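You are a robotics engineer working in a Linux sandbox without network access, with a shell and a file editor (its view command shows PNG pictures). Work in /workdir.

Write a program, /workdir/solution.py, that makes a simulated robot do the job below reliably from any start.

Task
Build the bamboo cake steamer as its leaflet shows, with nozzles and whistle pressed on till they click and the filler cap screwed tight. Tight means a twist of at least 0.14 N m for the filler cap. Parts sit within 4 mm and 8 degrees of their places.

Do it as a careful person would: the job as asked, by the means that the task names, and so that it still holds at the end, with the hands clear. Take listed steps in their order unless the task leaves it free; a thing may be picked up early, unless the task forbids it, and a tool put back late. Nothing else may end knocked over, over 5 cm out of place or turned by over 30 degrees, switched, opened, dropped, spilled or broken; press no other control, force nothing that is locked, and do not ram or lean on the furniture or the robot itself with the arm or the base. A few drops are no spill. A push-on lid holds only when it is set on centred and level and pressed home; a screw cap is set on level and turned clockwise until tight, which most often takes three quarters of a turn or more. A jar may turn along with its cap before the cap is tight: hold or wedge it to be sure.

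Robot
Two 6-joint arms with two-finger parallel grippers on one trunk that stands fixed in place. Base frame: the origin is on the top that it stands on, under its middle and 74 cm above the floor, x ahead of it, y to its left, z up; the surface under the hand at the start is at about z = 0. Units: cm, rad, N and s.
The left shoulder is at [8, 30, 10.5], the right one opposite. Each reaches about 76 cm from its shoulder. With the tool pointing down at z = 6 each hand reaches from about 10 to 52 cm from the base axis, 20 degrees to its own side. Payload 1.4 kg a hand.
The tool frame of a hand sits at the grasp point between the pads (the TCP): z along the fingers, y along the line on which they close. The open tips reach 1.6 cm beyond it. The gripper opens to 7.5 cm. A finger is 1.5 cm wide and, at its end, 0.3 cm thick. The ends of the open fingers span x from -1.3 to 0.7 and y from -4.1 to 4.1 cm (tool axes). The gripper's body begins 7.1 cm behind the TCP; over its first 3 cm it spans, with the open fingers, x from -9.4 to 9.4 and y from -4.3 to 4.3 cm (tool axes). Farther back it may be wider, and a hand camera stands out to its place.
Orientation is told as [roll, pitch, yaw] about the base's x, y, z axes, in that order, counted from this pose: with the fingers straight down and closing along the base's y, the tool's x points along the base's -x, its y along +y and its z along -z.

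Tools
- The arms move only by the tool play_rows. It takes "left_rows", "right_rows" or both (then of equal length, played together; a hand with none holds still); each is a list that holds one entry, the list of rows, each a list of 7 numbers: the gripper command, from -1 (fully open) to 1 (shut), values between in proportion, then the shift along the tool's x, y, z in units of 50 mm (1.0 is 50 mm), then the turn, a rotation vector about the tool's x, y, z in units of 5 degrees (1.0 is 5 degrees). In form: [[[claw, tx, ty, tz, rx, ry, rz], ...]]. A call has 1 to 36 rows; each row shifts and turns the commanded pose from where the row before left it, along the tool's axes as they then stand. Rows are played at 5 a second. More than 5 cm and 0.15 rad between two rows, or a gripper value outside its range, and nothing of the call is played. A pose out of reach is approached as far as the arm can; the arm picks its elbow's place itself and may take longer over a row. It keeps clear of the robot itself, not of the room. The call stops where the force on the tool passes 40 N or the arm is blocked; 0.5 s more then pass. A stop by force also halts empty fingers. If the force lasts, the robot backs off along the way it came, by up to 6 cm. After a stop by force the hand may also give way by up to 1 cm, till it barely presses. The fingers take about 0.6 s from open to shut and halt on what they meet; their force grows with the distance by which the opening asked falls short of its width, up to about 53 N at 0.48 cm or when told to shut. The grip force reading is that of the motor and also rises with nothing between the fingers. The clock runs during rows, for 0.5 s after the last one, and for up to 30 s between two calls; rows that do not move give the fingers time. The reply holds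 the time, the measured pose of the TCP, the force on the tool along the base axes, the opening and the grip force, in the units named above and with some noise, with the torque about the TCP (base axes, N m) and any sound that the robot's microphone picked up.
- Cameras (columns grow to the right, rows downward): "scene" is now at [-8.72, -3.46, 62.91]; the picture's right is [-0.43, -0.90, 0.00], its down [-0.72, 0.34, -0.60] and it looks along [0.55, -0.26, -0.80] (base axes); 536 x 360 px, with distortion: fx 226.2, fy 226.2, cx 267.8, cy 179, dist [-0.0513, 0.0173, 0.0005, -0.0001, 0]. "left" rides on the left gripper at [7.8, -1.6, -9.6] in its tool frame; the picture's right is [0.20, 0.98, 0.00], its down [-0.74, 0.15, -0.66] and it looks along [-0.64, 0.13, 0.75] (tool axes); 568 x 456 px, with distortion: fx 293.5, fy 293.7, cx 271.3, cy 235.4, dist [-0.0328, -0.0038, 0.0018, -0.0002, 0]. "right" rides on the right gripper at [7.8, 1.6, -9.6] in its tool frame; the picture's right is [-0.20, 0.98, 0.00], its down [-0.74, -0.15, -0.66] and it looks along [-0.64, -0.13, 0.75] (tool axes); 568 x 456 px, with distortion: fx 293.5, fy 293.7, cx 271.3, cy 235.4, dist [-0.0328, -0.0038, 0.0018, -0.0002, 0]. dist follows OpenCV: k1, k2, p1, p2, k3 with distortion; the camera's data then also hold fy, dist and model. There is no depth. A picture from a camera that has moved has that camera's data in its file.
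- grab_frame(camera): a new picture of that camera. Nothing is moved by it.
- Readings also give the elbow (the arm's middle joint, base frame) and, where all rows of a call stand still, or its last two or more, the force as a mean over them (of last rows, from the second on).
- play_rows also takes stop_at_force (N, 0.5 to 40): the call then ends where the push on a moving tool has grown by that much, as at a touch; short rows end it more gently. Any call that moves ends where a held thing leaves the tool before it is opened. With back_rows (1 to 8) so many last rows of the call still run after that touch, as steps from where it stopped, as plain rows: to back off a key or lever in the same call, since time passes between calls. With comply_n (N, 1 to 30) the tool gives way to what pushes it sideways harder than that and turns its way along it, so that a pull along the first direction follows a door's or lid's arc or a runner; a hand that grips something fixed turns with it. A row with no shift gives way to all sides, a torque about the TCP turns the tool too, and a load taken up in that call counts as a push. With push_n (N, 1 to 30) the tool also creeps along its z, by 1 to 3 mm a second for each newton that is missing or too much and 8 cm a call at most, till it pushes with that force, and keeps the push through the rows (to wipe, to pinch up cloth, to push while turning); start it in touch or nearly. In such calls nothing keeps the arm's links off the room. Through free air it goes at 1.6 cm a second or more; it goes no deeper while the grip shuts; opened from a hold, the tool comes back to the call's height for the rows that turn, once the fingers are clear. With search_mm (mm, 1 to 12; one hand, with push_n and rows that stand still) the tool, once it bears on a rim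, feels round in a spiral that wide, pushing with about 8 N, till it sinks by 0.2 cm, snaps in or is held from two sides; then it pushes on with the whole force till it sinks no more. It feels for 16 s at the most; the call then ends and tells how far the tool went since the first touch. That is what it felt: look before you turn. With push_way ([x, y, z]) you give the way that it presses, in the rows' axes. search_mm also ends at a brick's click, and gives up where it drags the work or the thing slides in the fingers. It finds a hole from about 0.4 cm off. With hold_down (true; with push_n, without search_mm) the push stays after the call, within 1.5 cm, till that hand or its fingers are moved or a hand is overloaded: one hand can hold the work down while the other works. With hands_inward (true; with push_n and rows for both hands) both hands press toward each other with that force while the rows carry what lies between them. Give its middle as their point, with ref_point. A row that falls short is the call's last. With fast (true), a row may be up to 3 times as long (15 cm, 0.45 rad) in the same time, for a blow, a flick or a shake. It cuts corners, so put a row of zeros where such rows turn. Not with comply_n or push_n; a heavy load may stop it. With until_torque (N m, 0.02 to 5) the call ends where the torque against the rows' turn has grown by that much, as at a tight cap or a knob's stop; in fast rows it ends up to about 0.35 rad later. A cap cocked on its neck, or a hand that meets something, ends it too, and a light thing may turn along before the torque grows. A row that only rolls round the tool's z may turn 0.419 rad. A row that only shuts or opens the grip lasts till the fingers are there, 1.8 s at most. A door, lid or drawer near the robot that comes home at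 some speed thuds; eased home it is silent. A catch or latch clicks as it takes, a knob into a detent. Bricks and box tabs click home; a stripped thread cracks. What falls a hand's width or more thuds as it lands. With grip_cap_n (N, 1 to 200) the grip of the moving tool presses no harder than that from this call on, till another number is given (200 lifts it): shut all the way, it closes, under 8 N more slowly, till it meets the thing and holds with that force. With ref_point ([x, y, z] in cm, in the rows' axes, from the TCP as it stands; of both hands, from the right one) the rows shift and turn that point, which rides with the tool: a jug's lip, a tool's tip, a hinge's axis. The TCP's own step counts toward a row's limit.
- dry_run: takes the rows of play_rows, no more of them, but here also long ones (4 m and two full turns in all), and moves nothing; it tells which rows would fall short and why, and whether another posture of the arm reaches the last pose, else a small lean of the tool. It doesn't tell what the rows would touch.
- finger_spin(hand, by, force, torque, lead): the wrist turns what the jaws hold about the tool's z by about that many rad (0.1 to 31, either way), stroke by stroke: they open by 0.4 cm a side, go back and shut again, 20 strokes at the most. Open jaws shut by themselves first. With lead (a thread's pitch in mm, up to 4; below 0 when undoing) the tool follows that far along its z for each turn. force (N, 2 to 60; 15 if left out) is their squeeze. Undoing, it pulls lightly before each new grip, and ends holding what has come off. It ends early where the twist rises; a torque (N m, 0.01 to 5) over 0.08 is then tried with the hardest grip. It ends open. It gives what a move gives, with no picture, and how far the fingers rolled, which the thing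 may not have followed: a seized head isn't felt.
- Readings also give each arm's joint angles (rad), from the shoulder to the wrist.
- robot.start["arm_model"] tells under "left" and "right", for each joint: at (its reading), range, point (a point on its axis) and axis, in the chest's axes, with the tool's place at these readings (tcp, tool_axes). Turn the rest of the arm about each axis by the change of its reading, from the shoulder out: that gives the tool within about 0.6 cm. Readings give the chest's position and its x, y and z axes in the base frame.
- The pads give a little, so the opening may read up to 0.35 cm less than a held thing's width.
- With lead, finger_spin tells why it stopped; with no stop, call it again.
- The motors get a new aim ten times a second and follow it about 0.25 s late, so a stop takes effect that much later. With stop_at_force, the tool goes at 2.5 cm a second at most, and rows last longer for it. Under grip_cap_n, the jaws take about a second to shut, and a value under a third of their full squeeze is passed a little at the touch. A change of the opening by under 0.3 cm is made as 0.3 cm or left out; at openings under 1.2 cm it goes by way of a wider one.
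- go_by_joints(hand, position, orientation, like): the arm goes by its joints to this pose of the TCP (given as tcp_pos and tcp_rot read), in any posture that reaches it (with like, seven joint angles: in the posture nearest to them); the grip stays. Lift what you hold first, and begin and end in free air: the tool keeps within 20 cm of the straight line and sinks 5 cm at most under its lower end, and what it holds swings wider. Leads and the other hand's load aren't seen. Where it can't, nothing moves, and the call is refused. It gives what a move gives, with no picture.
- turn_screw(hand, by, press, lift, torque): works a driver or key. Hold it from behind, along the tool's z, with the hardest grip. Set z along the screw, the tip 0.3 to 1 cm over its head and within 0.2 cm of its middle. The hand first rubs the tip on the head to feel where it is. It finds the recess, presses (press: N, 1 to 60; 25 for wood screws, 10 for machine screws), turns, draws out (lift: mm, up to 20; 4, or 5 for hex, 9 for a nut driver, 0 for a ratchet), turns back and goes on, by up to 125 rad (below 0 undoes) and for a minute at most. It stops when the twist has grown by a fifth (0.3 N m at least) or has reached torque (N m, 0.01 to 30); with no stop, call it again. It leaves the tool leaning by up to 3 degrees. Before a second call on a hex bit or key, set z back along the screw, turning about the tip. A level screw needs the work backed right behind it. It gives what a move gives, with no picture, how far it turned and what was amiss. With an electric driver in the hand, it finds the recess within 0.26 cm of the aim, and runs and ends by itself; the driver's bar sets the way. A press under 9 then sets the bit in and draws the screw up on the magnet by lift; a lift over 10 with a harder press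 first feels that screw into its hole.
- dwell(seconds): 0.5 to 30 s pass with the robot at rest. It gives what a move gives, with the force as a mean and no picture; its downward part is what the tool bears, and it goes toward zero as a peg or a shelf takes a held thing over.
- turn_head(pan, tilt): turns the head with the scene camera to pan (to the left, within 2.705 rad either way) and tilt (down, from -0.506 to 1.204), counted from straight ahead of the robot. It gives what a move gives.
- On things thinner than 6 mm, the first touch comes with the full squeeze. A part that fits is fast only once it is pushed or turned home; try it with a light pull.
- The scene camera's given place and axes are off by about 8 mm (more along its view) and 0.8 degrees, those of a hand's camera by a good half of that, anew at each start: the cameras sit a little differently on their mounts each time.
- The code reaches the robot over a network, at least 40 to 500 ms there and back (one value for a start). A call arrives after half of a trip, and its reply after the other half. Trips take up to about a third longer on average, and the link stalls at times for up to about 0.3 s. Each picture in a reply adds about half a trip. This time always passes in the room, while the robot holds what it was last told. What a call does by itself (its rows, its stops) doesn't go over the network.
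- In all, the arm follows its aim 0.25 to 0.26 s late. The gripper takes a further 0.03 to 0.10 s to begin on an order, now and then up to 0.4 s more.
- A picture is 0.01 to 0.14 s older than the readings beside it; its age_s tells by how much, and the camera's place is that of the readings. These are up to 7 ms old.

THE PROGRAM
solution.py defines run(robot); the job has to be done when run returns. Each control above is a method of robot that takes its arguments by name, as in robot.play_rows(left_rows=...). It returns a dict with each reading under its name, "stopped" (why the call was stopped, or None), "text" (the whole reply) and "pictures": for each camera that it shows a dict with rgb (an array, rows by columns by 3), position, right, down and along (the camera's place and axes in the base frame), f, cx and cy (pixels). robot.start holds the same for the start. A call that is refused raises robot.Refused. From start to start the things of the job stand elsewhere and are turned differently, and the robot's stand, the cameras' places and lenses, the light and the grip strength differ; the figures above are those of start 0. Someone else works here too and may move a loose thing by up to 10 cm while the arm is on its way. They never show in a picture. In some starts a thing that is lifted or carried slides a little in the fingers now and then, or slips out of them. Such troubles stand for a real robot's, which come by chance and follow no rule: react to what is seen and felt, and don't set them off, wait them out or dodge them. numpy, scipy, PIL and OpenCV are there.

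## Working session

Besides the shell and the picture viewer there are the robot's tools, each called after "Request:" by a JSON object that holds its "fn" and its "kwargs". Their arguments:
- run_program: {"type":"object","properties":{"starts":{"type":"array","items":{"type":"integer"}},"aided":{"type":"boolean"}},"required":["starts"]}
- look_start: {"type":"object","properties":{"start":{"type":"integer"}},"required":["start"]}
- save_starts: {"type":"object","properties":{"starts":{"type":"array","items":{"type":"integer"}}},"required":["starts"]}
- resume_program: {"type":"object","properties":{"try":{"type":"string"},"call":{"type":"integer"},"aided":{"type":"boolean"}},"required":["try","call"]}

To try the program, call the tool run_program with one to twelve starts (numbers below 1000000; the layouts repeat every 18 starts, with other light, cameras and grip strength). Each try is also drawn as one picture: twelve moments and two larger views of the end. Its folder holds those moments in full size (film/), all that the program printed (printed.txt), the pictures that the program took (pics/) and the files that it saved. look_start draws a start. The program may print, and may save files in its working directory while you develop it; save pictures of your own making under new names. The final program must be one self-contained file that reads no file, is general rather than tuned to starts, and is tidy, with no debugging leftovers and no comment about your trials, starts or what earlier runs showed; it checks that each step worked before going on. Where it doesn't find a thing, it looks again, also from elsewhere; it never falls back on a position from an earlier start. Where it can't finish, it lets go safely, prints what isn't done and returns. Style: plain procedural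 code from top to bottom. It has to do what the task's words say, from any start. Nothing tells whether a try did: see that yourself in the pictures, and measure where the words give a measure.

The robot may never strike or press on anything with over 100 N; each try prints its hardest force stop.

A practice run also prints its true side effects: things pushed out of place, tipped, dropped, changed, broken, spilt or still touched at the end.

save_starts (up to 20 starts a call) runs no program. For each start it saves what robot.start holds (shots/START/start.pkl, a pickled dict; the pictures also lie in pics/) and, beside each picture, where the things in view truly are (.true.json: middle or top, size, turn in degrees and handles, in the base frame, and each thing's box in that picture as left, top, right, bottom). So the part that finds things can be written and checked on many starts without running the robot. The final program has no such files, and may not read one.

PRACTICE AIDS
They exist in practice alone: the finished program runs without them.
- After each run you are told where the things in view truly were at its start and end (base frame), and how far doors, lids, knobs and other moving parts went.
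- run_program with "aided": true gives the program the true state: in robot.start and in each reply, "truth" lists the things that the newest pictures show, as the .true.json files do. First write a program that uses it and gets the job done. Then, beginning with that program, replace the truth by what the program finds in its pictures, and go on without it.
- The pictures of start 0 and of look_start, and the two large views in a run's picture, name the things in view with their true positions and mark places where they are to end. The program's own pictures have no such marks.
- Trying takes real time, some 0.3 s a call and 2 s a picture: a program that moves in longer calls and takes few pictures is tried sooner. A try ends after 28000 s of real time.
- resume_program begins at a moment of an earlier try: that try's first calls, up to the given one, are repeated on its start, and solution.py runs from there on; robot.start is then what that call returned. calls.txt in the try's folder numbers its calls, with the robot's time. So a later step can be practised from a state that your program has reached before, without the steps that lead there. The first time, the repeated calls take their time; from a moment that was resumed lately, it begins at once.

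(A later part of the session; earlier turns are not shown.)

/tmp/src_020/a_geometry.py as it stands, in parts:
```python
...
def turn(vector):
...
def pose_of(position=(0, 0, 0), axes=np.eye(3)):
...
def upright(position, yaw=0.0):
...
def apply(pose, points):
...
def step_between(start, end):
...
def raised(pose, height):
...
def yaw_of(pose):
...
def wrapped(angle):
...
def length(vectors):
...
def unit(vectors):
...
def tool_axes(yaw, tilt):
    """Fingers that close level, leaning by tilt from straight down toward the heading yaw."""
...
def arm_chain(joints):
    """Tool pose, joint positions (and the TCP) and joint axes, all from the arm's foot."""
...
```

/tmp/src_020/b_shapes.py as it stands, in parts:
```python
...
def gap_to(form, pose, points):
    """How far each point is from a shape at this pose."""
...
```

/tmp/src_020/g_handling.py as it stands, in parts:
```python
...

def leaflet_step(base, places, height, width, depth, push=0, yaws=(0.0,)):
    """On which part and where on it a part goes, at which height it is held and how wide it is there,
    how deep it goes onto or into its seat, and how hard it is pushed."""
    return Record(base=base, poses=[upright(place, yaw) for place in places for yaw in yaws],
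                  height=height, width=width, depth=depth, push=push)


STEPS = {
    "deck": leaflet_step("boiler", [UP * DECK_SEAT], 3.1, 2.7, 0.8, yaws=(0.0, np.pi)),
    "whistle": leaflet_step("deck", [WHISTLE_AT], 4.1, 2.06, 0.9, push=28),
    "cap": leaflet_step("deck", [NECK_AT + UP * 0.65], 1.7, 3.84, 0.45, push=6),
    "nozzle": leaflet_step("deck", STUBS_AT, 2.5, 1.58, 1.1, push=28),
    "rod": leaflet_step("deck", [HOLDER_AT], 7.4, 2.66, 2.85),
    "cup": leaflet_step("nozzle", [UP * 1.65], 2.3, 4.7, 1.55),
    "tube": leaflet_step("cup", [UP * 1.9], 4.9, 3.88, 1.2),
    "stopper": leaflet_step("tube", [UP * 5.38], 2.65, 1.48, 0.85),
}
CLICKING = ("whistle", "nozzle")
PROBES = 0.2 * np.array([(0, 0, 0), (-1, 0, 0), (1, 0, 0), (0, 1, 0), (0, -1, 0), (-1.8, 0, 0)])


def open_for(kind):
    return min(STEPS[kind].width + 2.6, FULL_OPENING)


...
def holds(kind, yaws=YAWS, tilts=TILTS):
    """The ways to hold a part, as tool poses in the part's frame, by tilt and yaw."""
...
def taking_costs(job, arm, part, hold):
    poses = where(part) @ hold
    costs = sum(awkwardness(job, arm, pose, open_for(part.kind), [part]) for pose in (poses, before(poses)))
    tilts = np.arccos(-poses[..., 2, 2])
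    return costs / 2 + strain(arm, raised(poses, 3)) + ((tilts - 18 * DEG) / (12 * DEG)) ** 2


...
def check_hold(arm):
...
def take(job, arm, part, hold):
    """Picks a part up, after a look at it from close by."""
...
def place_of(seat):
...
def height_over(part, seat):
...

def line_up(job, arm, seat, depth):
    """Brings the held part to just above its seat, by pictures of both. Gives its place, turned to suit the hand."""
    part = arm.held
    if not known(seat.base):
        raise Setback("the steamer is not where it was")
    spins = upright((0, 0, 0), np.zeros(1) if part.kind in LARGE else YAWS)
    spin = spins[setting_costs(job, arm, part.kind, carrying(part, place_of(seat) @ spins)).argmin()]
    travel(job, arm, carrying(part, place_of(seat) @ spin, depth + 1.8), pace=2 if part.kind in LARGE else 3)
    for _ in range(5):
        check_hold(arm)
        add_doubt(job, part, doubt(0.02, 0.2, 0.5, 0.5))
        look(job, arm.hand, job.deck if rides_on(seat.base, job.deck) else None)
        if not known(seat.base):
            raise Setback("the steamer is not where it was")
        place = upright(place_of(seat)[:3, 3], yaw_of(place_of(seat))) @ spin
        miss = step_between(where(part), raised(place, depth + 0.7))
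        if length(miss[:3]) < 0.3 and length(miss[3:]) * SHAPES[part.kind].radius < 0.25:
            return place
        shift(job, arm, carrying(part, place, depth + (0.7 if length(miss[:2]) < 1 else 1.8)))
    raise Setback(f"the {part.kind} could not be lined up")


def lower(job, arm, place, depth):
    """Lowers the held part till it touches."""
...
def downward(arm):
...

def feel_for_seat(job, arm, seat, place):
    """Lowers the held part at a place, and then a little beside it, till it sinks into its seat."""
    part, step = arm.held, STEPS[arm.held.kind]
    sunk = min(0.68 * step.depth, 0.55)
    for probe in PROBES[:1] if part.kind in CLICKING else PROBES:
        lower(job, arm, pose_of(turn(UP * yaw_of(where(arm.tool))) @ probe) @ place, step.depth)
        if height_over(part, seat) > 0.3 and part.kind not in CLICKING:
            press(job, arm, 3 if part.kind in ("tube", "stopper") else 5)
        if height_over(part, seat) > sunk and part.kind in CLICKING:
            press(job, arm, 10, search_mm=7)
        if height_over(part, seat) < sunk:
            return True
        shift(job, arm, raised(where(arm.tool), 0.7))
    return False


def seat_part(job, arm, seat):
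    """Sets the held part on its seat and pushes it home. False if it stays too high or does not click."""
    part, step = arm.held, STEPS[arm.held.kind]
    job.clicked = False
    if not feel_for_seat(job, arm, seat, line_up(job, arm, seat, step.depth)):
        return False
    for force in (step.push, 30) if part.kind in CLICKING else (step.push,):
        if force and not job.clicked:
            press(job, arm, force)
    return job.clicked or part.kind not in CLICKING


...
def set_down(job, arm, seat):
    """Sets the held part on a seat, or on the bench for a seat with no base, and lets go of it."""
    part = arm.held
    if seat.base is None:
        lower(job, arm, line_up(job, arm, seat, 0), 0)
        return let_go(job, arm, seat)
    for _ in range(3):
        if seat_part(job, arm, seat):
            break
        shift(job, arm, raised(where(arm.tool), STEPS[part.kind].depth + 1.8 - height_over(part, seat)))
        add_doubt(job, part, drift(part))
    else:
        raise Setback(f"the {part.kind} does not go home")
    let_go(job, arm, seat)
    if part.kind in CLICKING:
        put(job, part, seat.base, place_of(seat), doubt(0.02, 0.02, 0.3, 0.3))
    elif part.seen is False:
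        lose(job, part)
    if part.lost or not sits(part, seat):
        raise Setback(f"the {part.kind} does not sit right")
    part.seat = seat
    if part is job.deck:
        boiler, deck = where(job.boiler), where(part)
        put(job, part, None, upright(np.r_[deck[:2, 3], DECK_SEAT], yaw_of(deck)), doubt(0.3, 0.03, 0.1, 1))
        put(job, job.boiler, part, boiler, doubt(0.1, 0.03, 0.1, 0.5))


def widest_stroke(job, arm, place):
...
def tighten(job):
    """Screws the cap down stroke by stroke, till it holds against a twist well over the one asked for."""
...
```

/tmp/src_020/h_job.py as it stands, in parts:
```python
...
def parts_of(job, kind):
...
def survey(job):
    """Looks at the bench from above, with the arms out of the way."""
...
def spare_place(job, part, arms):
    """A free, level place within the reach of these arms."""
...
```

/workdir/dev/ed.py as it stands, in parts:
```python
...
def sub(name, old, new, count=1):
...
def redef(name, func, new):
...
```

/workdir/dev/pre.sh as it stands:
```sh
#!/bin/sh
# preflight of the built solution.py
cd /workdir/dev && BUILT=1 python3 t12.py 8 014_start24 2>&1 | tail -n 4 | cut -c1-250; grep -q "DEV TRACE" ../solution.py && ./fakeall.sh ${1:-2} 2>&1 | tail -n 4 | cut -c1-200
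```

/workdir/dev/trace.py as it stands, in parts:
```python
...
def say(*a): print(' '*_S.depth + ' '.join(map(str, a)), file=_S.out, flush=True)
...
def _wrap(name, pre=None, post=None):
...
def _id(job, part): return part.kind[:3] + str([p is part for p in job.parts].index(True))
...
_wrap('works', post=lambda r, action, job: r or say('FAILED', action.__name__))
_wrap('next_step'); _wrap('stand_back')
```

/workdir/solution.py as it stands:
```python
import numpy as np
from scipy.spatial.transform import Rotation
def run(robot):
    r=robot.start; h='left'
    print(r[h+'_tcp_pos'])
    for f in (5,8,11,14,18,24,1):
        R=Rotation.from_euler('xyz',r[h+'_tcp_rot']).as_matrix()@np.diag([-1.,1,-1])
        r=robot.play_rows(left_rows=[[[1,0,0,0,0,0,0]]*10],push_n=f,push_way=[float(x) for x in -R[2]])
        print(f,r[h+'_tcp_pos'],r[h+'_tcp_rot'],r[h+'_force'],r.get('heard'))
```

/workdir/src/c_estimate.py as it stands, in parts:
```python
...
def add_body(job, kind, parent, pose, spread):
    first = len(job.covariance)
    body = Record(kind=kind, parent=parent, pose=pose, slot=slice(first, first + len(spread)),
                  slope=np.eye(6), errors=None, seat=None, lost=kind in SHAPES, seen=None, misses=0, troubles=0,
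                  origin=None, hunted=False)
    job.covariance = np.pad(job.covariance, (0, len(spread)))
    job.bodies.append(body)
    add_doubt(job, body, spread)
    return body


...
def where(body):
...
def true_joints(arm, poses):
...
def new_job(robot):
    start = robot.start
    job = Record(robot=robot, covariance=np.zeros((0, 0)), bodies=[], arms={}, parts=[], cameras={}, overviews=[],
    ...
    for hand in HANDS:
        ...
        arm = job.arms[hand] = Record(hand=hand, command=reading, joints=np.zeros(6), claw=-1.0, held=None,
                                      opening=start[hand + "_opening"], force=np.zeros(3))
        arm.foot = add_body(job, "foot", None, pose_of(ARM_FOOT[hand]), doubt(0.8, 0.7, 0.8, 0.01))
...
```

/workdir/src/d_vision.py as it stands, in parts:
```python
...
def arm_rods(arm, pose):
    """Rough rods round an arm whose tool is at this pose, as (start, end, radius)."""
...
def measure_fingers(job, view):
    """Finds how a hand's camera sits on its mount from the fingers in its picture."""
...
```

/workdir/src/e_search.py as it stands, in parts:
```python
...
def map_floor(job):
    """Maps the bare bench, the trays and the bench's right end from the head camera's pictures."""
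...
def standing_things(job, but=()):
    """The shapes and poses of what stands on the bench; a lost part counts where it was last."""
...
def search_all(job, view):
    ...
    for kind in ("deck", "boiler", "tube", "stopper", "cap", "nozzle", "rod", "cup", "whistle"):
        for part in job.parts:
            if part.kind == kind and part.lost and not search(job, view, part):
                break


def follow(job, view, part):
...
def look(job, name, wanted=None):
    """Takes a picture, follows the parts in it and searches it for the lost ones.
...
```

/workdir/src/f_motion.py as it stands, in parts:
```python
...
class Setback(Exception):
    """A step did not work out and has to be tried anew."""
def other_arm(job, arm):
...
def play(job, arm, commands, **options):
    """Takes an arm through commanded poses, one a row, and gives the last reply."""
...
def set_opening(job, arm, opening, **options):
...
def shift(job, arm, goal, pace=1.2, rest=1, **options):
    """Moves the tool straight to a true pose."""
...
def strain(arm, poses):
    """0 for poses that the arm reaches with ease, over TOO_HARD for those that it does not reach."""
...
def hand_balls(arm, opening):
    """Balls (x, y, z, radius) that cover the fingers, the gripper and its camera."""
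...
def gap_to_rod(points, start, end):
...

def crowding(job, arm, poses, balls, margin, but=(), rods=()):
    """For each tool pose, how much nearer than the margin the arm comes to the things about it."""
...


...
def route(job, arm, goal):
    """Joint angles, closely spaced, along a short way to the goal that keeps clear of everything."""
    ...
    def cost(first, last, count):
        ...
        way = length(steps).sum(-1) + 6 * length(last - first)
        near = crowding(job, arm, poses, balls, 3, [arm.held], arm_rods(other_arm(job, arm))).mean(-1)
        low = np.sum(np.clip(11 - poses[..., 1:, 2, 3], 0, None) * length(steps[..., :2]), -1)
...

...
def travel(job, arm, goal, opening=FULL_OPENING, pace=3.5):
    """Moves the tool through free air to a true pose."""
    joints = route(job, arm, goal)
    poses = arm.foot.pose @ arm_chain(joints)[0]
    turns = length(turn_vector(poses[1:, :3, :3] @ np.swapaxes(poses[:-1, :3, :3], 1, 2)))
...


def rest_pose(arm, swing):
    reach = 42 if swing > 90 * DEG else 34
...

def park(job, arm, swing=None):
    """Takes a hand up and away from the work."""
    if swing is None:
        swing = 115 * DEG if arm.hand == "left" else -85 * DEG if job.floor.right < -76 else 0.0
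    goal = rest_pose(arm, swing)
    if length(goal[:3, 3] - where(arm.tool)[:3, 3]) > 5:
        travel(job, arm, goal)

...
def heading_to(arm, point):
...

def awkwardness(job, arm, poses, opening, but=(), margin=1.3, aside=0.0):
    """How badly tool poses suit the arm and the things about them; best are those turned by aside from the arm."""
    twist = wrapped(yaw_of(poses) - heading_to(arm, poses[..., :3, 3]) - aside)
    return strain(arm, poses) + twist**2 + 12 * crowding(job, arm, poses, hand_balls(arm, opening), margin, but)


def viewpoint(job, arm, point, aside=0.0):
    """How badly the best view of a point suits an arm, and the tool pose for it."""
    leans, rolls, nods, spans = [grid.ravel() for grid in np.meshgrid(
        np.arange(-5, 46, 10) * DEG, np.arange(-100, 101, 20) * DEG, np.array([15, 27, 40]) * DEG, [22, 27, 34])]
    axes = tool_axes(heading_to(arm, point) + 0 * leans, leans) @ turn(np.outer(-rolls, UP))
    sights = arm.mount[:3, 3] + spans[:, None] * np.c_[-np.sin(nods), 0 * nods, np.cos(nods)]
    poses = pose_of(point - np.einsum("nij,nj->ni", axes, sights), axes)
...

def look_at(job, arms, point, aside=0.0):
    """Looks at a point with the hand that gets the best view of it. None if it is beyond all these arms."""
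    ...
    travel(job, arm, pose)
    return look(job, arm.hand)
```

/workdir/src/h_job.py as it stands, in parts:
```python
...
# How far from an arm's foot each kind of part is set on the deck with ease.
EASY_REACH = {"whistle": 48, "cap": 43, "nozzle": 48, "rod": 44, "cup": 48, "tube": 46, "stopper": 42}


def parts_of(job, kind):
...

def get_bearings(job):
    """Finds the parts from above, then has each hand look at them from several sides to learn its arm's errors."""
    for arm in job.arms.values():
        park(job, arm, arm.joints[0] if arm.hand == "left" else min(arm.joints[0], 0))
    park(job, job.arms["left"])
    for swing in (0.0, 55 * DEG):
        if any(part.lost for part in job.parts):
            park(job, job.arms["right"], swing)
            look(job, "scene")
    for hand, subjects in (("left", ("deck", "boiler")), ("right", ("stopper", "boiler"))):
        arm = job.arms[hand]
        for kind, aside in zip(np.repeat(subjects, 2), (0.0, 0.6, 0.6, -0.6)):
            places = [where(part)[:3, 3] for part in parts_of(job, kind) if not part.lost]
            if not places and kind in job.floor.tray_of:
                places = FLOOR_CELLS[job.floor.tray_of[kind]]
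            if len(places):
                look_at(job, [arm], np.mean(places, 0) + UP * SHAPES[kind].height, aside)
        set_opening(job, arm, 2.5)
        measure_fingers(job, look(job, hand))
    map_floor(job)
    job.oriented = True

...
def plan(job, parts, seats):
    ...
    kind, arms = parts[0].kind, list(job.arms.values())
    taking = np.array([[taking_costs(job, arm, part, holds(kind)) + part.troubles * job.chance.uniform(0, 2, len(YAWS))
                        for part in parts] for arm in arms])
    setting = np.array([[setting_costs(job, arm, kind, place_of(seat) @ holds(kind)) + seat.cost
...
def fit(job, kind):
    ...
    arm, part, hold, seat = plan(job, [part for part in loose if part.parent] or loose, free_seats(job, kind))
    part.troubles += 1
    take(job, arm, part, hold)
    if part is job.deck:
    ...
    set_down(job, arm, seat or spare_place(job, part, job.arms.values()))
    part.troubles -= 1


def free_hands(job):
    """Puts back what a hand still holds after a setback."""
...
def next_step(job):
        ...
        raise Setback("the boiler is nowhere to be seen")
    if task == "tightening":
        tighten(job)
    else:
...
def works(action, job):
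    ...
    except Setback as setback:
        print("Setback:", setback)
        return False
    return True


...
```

View /workdir/v/a.png

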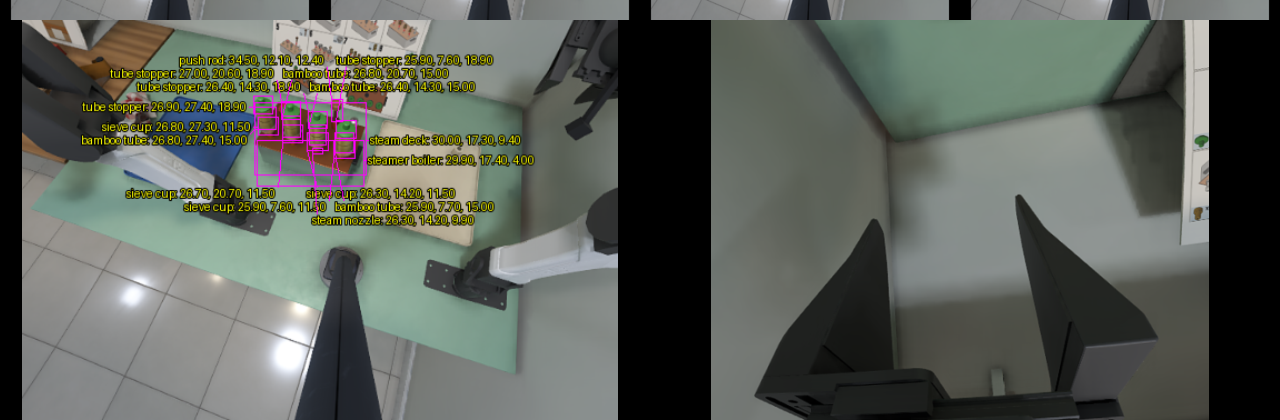

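```bash
cd /workdir/dev && python3 - <<'EOF'
exec(open('ed.py').read())
# --- other arm, shelf, mishaps
redef('f_','crowding','''
def crowding(job, arm, poses, balls, margin, but, other_tool):
    """For each tool pose, how much nearer than the margin the arm comes to the things, the walls, the shelf over
    the bench, the other arm and itself."""
    links = apply(arm.foot.pose, arm_chain(true_joints(arm, poses)[0])[1])
    points = np.concatenate([apply(poses, balls[:, :3]), links[..., 2:4, :]], -2)
    radii = np.r_[balls[:, 3], 5, 4.5]
    x, y, z = np.moveaxis(points, -1, 0)
    gaps = [gap_to(form, pose, points) for form, pose in standing_things(job, but)]
    gaps += [z, y - job.floor.right - 1.5, job.floor.back + 0.3 * z - x, np.maximum(job.floor.back - 9 - x, 50 - z)]
    gaps.append(np.min([gap_to_rod(points, start, end) - radius - 1.7
                        for start, end, radius in arm_rods(other_arm(job, arm), other_tool)], 0))
    gaps = [np.min(gap - radii, -1) for gap in gaps]
    own = gap_to_rod(points[..., :-2, :], links[..., 1:2, :], links[..., 2:3, :]) - 5.5
    gaps.append(np.min(own - radii[:-2], -1))
    return np.sum(np.clip(margin - np.array(gaps), 0, None) ** 2, 0)
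''')
sub('f_','[arm.held], arm_rods(other_arm(job, arm))).mean(-1)','[arm.held], where(other_arm(job, arm).tool)).mean(-1)')
redef('f_','rest_pose','''
def rest_pose(job, arm, swing=None):
    if swing is None:
        swing = 115 * DEG if arm.hand == "left" else -85 * DEG if job.floor.right < -76 else 0.0
    reach = 42 if swing > 90 * DEG else 34
    return pose_of(arm.foot.pose[:3, 3] + (reach * np.cos(swing), reach * np.sin(swing), 27), tool_axes(swing, 35 * DEG))
''')
redef('f_','park','''
def park(job, arm, swing=None):
    """Takes a hand up and away from the work."""
    goal = rest_pose(job, arm, swing)
    if length(goal[:3, 3] - where(arm.tool)[:3, 3]) > 5:
        travel(job, arm, goal)
''')
redef('f_','awkwardness','''
def awkwardness(job, arm, poses, opening, but=(), margin=1.3, aside=0.0):
    """How badly tool poses suit the arm and the things about them. Best are those that are turned by aside from
    the arm and unlike any at which it met with a setback."""
    twist = wrapped(yaw_of(poses) - heading_to(arm, poses[..., :3, 3]) - aside)
    near = crowding(job, arm, poses, hand_balls(arm, opening), margin, but, rest_pose(job, other_arm(job, arm)))
    costs = strain(arm, poses) + twist**2 + 12 * near
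    for pose in arm.setbacks:
        apart = (poses - pose)[..., :3, :] ** 2
        costs = costs + np.exp(-apart[..., 3].sum(-1) / 50) * (4 + 10 * np.exp(-apart[..., :3].sum((-1, -2)) / 0.6))
    return costs
''')
sub('f_','''    joints = route(job, arm, goal)
''','''    arm.goal, joints = goal, route(job, arm, goal)
''')
sub('f_','''def look_at(job, arms, point, aside=0.0):''','''def look_at(job, arms, point, aside=0.0, wanted=None):''')
sub('f_','''    return look(job, arm.hand)''','''    return look(job, arm.hand, wanted)''')
sub('c_','''opening=start[hand + "_opening"], force=np.zeros(3))''','''opening=start[hand + "_opening"], force=np.zeros(3), goal=reading, setbacks=[])''')
sub('c_','''misses=0, troubles=0,
                  origin=None, hunted=False)''','''misses=0,
                  origin=None, hunted=False, cleared=False)''')
sub('h_','''    taking = np.array([[taking_costs(job, arm, part, holds(kind)) + part.troubles * job.chance.uniform(0, 2, len(YAWS))
                        for part in parts] for arm in arms])''','''    taking = np.array([[taking_costs(job, arm, part, holds(kind)) for part in parts] for arm in arms])''')
sub('h_','''    part.troubles += 1
    take(job, arm, part, hold)''','''    if part is job.deck:
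        planned = where(job.boiler)
        look_at(job, [arm], planned[:3, 3] + UP * BOILER_SIZE[2], wanted=job.boiler)
        if job.boiler.lost or length(step_between(planned, where(job.boiler))) > 1.5:
            raise Setback("the boiler is not where it was")
    take(job, arm, part, hold)''')
sub('h_','''    part.troubles -= 1
''','')
sub('h_','''        print("Setback:", setback)
''','''        print("Setback:", setback)
        if job.busy:
            job.busy.setbacks.append(job.busy.goal)
''')
redef('h_','get_bearings','''
def get_bearings(job):
    """Finds the parts from above, then has each hand look at them from several sides to learn its arm's errors."""
    for arm in job.arms.values():
        park(job, arm, arm.joints[0] if arm.hand == "left" else min(arm.joints[0], 0))
    park(job, job.arms["left"])
    for swing in (0.0, 55 * DEG):
        if any(part.lost for part in job.parts):
            park(job, job.arms["right"], swing)
            look(job, "scene")
    for hand, subjects in (("left", ("deck", "boiler")), ("right", ("stopper", "boiler"))):
        arm = job.arms[hand]
        for kind, aside in zip(np.repeat(subjects, 2), (0.0, 0.6, 0.6, -0.6)):
            if not sees(job, arm, kind, aside):
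                survey(job)
                sees(job, arm, kind, aside / 2)
        set_opening(job, arm, 2.5)
        measure_fingers(job, look(job, hand))
    map_floor(job)
    job.oriented = True
''')
sub('h_','''def get_bearings(job):''','''def sees(job, arm, kind, aside):
    """Has a hand look at the parts of a kind, or at their tray. True if it makes out one of them."""
    places = [where(part)[:3, 3] for part in parts_of(job, kind) if not part.lost]
    if not places and kind in job.floor.tray_of:
        places = FLOOR_CELLS[job.floor.tray_of[kind]]
    if len(places) == 0 or not look_at(job, [arm], np.mean(places, 0) + UP * SHAPES[kind].height, aside):
        return False
    return any(part.seen for part in parts_of(job, kind))


def get_bearings(job):''')
sub('h_','''def free_hands(job):''','''def hemmed_in(job, part):
    """Whether a part stands so near the boiler that the steamer, once it has grown, would bar every grip on it."""
    if part.parent or part.lost or part.kind in LARGE or gap_to(STEAMER_ROOM, where(job.boiler), part.pose[:3, 3]) > 10:
        return False
    for arm in job.arms.values():
        hold, balls = holds(part.kind), hand_balls(arm, open_for(part.kind))
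        gaps = gap_to(STEAMER_ROOM, where(job.boiler), apply(part.pose @ hold, balls[:, :3])) - balls[:, 3]
        if np.any((gaps.min(-1) > 0.5) & (taking_costs(job, arm, part, hold) < 25)):
            return False
    return True


def move_aside(job, part):
    part.cleared = True
    arms = list(job.arms.values())
    costs = np.array([taking_costs(job, arm, part, holds(part.kind)) for arm in arms])
    arm, tilt, yaw = np.unravel_index(costs.argmin(), costs.shape)
    if costs.min() < TOO_HARD:
        take(job, arms[arm], part, holds(part.kind)[tilt, yaw])
        set_down(job, arms[arm], spare_place(job, part, arms))


def free_hands(job):''')
sub('h_','''    if task == "tightening":
        tighten(job)''','''    for part in job.parts:
        if not part.cleared and part.kind not in (task, "whistle") and hemmed_in(job, part):
            move_aside(job, part)
    if task == "tightening":
        tighten(job)''')
sub('h_','''"stopper": 42}
''','''"stopper": 42}
STEAMER_ROOM = Record(pieces=[], blocks=[box((-12.7, 12.7), (-7.7, 7.7), (0, 8.3)), box((-12, 12), (-6, 6), (0, 16.5))])
''')
# --- seating
sub('g_','''def leaflet_step(base, places, height, width, depth, push=0, yaws=(0.0,)):
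    """On which part and where on it a part goes, at which height it is held and how wide it is there,
    how deep it goes onto or into its seat, and how hard it is pushed."""''','''def leaflet_step(base, places, height, width, depth, push, yaws=(0.0,)):
    """On which part and where on it a part goes, at which height it is held and how wide it is there,
    how deep it goes onto or into its seat, and how hard it is pushed to make it enter."""''')
s=open('../src/g_handling.py').read(); a=s.index('STEPS = {'); b=s.index('def open_for')
open('../src/g_handling.py','w').write(s[:a]+'''STEPS = {
    "deck": leaflet_step("boiler", [UP * DECK_SEAT], 3.1, 2.7, 0.8, 5, yaws=(0.0, np.pi)),
    "whistle": leaflet_step("deck", [WHISTLE_AT], 4.1, 2.06, 0.9, 5),
    "cap": leaflet_step("deck", [NECK_AT + UP * 0.65], 1.7, 3.84, 0.45, 6),
    "nozzle": leaflet_step("deck", STUBS_AT, 2.5, 1.58, 1.1, 18),
    "rod": leaflet_step("deck", [HOLDER_AT], 7.4, 2.66, 2.85, 5),
    "cup": leaflet_step("nozzle", [UP * 1.65], 2.3, 4.7, 1.55, 5),
    "tube": leaflet_step("cup", [UP * 1.9], 4.9, 3.88, 1.2, 3),
    "stopper": leaflet_step("tube", [UP * 5.38], 2.65, 1.48, 0.85, 3),
}
CLICKING = ("whistle", "nozzle")
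PROBES = 0.19 * np.array([(0, 0), (-1, 0), (0, 1), (1, 0), (0, -1), (-2, 0), (-1, 1), (-1, -1), (1.6, 0.6)])


'''+s[b:])
redef('g_','press','''
def press(job, arm, force):
    """Presses straight down and eases off again."""
    play(job, arm, [arm.command] * 10, push_n=force, push_way=downward(arm))
    play(job, arm, [arm.command] * 7, push_n=1, push_way=downward(arm))
    check_hold(arm)
''')
redef('g_','feel_for_seat','''
def feel_for_seat(job, arm, seat, place):
    """Lowers the held part at a place, and then a little beside it, till it sinks into its seat."""
    part, step = arm.held, STEPS[arm.held.kind]
    for probe in PROBES:
        lower(job, arm, pose_of(turn(UP * yaw_of(where(arm.tool)))[:, :2] @ probe) @ place, step.depth)
        if height_over(part, seat) > 0.3 or part is job.cap:
            press(job, arm, step.push)
        if height_over(part, seat) < min(0.68 * step.depth, 0.55) or job.clicked:
            return True
        shift(job, arm, raised(where(arm.tool), 0.7))
    return False
''')
redef('g_','seat_part','''
def seat_part(job, arm, seat):
    """Sets the held part on its seat and pushes it home. False if it stays too high or does not click."""
    kind, job.clicked = arm.held.kind, False
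    if not feel_for_seat(job, arm, seat, line_up(job, arm, seat, STEPS[kind].depth)):
        return False
    for force in (26, 30):
        if kind in CLICKING and not job.clicked:
            press(job, arm, force)
    return job.clicked or kind not in CLICKING
''')
sub('g_','''def line_up(job, arm, seat, depth):''','''def aim_for(job, seat):
    """A seat's place made level and, where a stack has play, drawn toward the plumb line of its stub."""
    point = place_of(seat)[:3, 3]
    if seat.base and seat.base.kind in ("cup", "tube"):
        ways = (apply((where(job.deck) + place_of(job.deck.seat)) / 2, STUBS_AT) - point) * (1, 1, 0)
        point = point + unit(min(ways, key=length)) * min(length(ways).min(), 0.15)
    return upright(point, yaw_of(place_of(seat)))


def line_up(job, arm, seat, depth):''')
sub('g_','''        place = upright(place_of(seat)[:3, 3], yaw_of(place_of(seat))) @ spin''','''        place = aim_for(job, seat) @ spin''')
sub('../dev/trace.py',"_wrap('next_step');","_wrap('move_aside', pre=lambda job, part: say('==== ASIDE', _id(job, part)))\n_wrap('sees', post=lambda r, job, arm, kind, *a: r or say('HUNT: unseen', arm.hand, kind))\n_wrap('next_step');")
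EOF
cd .. && ./build.sh dev && cat dev/fakeall.sh && time dev/fakeall.sh
```

```text
#!/bin/sh
for i in ${@:-$(seq 0 17)}; do python3 /workdir/dev/fake.py $i | tail -n 2 | tr '\n' ' '; echo -n "[$i] "; grep -E "plan |TAKE" /tmp/out.txt | sed -E 's/ *plan ([0-9]+) stroke/S\1/; s/ *plan ([0-9]+)\.. None/\1R/; s/ *plan ([0-9]+)\..*/\1/; s/ *TAKE (.)[a-z]+ ([a-z]{2}).*/:\1\2 /' | tr -d '\n'; echo; done
The steamer is built. [0] 4:rde 0:rwh 3:rca S184:rno 4:rno 4:rno 4:rno 3:rro 0:rcu 0:rcu 0:rcu 0:rcu 0:rtu 0:rtu 0:rtu 0:rtu 0:rst 0:rst 0:rst 0:rst 
The steamer is built. [1] :ltu 10:lde 2:rwh 5:lca S244:lno 4:lno 4:lno 5:rno 8R:rro 1:lro 0:lcu 0:lcu 0:lcu 1:rcu 1:rtu 1:ltu 0:ltu 0:ltu 0:lst 1:lst 3:rst 4:lst 
The steamer is built. [2] 7:lde 1:rwh 9:lca S244:lno 4:lno 5:rno 4:rno 1:rro 0:rcu 0:rcu 1:lcu 0:lcu 0:ltu 0:ltu 0:ltu 1:ltu 0:lst 1:rst 2:rst 3:lst 
The steamer is built. [3] 8:lde 1:rwh 7:lca S244:lno 4:lno 5:rno 6:lno 3:rro 0:rcu 0:rcu 1:rcu 1:lcu 0:ltu 0:ltu 0:ltu 1:ltu 0:lst 1:rst 2:rst 3:lst 
The steamer is built. [4] 8:lde 2:rwh 3:rca S264:lno 5:rno 8:lno 39:rno 3:rro 0:rcu 0:rcu 0:rcu 1:lcu 0:ltu 0:ltu 0:ltu 1:ltu 0:lst 1:rst 0:rst 1:rst 
The steamer is built. [5] 8:lde 1:rwh 5:lca S244:lno 4:lno 5:lno 5:rno 3:rro 0:rcu 1:rcu 1:lcu 0:lcu 0:ltu 0:ltu 0:ltu 0:ltu 0:lst 1:lst 2:rst 4:lst 
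The steamer is built. [6] 10:lde 3:rwh 4:rca S224:lno 5:rno 4:rno 4:rno 3:rro 0:rcu 0:rcu 0:rcu 1:lcu 0:ltu 0:ltu 0:ltu 0:ltu 0:lst 2:rst 1:rst 1:rst 
The steamer is built. [7] 15:rde 0:rwh 3:rca S244:rno 4:rno 4:rno 4:rno 3:rro 0:rcu 0:rcu 0:rcu 0:rcu 0:rtu 0:rtu 1:rtu 3:rtu 0:rst 0:rst 0:rst 1:rst 
The steamer is built. [8] 10:rde 0:rwh 3:rca S224:rno 4:rno 4:rno 4:rno 0:rro 0:rcu 0:rcu 0:rcu 0:rcu 0:rtu 2:rtu 4:ltu 3:ltu 1:rst 0:rst 0:rst 0:rst 
The steamer is built. [9] 2:lde 1:rwh 3:rca S184:rno 4:rno 9:rno 17:rno 0:rro 0:rcu 0:rcu 0:rcu 4:rcu 1:ltu 0:ltu 0:ltu 0:ltu 1:rst 0:rst 0:rst 2:rst 
The steamer is built. [10] 14:lde 1:rwh 3:rca S145:lno 4:lno 6:lno 6:rno 0:rro 1:lcu 0:lcu 2:lcu 3:rcu 1:ltu 0:ltu 0:ltu 0:ltu 0:lst 2:lst 9R:rst 1:lst 9R:rst 1:lst 
The steamer is built. [11] 14:lde 1:rwh 5:rca S184:lno 4:lno 4:lno 8:rno 1:rro 1:lcu 0:lcu 0:lcu 3:rcu 1:ltu 0:ltu 0:ltu 0:ltu 0:lst 2:lst 9R:rst 1:lst 9R:rst 1:lst 
The steamer is built. [12] 9:lde 1:rwh 4:rca S204:lno 4:lno 4:lno 5:rno 0:rro 0:rcu 1:rcu 1:lcu 3:rcu 1:rtu 1:ltu 0:ltu 0:ltu 0:lst 2:rst 2:rst 3:lst 
The steamer is built. [13] 9:lde 1:rwh 3:rca S204:lno 4:lno 4:lno 5:rno 0:rro 0:rcu 1:lcu 0:lcu 0:lcu 0:ltu 0:ltu 0:ltu 0:ltu 0:lst 2:lst 3:rst 3:rst 
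The steamer is built. [14] 21:lde 2:lwh 3:lca S264:lno 4:lno 4:lno 5:rno 8R:rro 2:lro 0:lcu 0:lcu 0:lcu 1:rcu 1:ltu 0:ltu 0:ltu 0:ltu 0:lst 0:lst 2:rst 3:lst 
The steamer is built. [15] 6:lde 1:rwh 4:rca S204:lno 4:lno 6:rno 8:lno 1:rro 0:rcu 0:rcu 1:lcu 2:rcu 1:ltu 0:ltu 0:ltu 0:ltu 0:lst 1:rst 2:rst 3:lst 
The steamer is built. [16] 6:lde 1:rwh 4:lca S264:lno 4:lno 4:lno 6:rno 3:rro 0:rcu 1:lcu 0:lcu 3:rcu 1:ltu 0:ltu 0:ltu 0:ltu 0:lst 0:lst 2:rst 3:lst 
The steamer is built. [17] 20:lde 2:rwh 6:lca S184:lno 6:lno 7:lno 9:rno 3:rro 1:lcu 0:lcu 0:lcu 9R:rcu 1:lcu 0:ltu 0:ltu 0:ltu 1:ltu 0:lst 2:lst 9R:rst 1:lst 9R:rst 1:lst 
real	4m16.057s
user	4m17.518s
sys	0m1.582s
```

```bash
cd /workdir && dev/pre.sh && rm -rf /tmp/src_023 && cp -r src /tmp/src_023
```

```text
014_start24 4s  +21-0 L0 | 6l 3.0 +3-0 L0 | 8l 4.0 +4-0 L0 | 10l 0.9 +3-0 L0 | 12l 2.0 +3-0 L0 | 14l 2.0 +3-0 L0 | 17r 0 +0-0 L0 | 19r 0 +0-0 L0 [array([-1. ,  0.3, -0.8]), array([0., 0., 0.])]
The steamer is built. [2] 7:lde 1:rwh 9:lca S244:lno 4:lno 5:rno 4:rno 1:rro 0:rcu 0:rcu 1:lcu 0:lcu 0:ltu 0:ltu 0:ltu 1:ltu 0:lst 1:rst 2:rst 3:lst 
```

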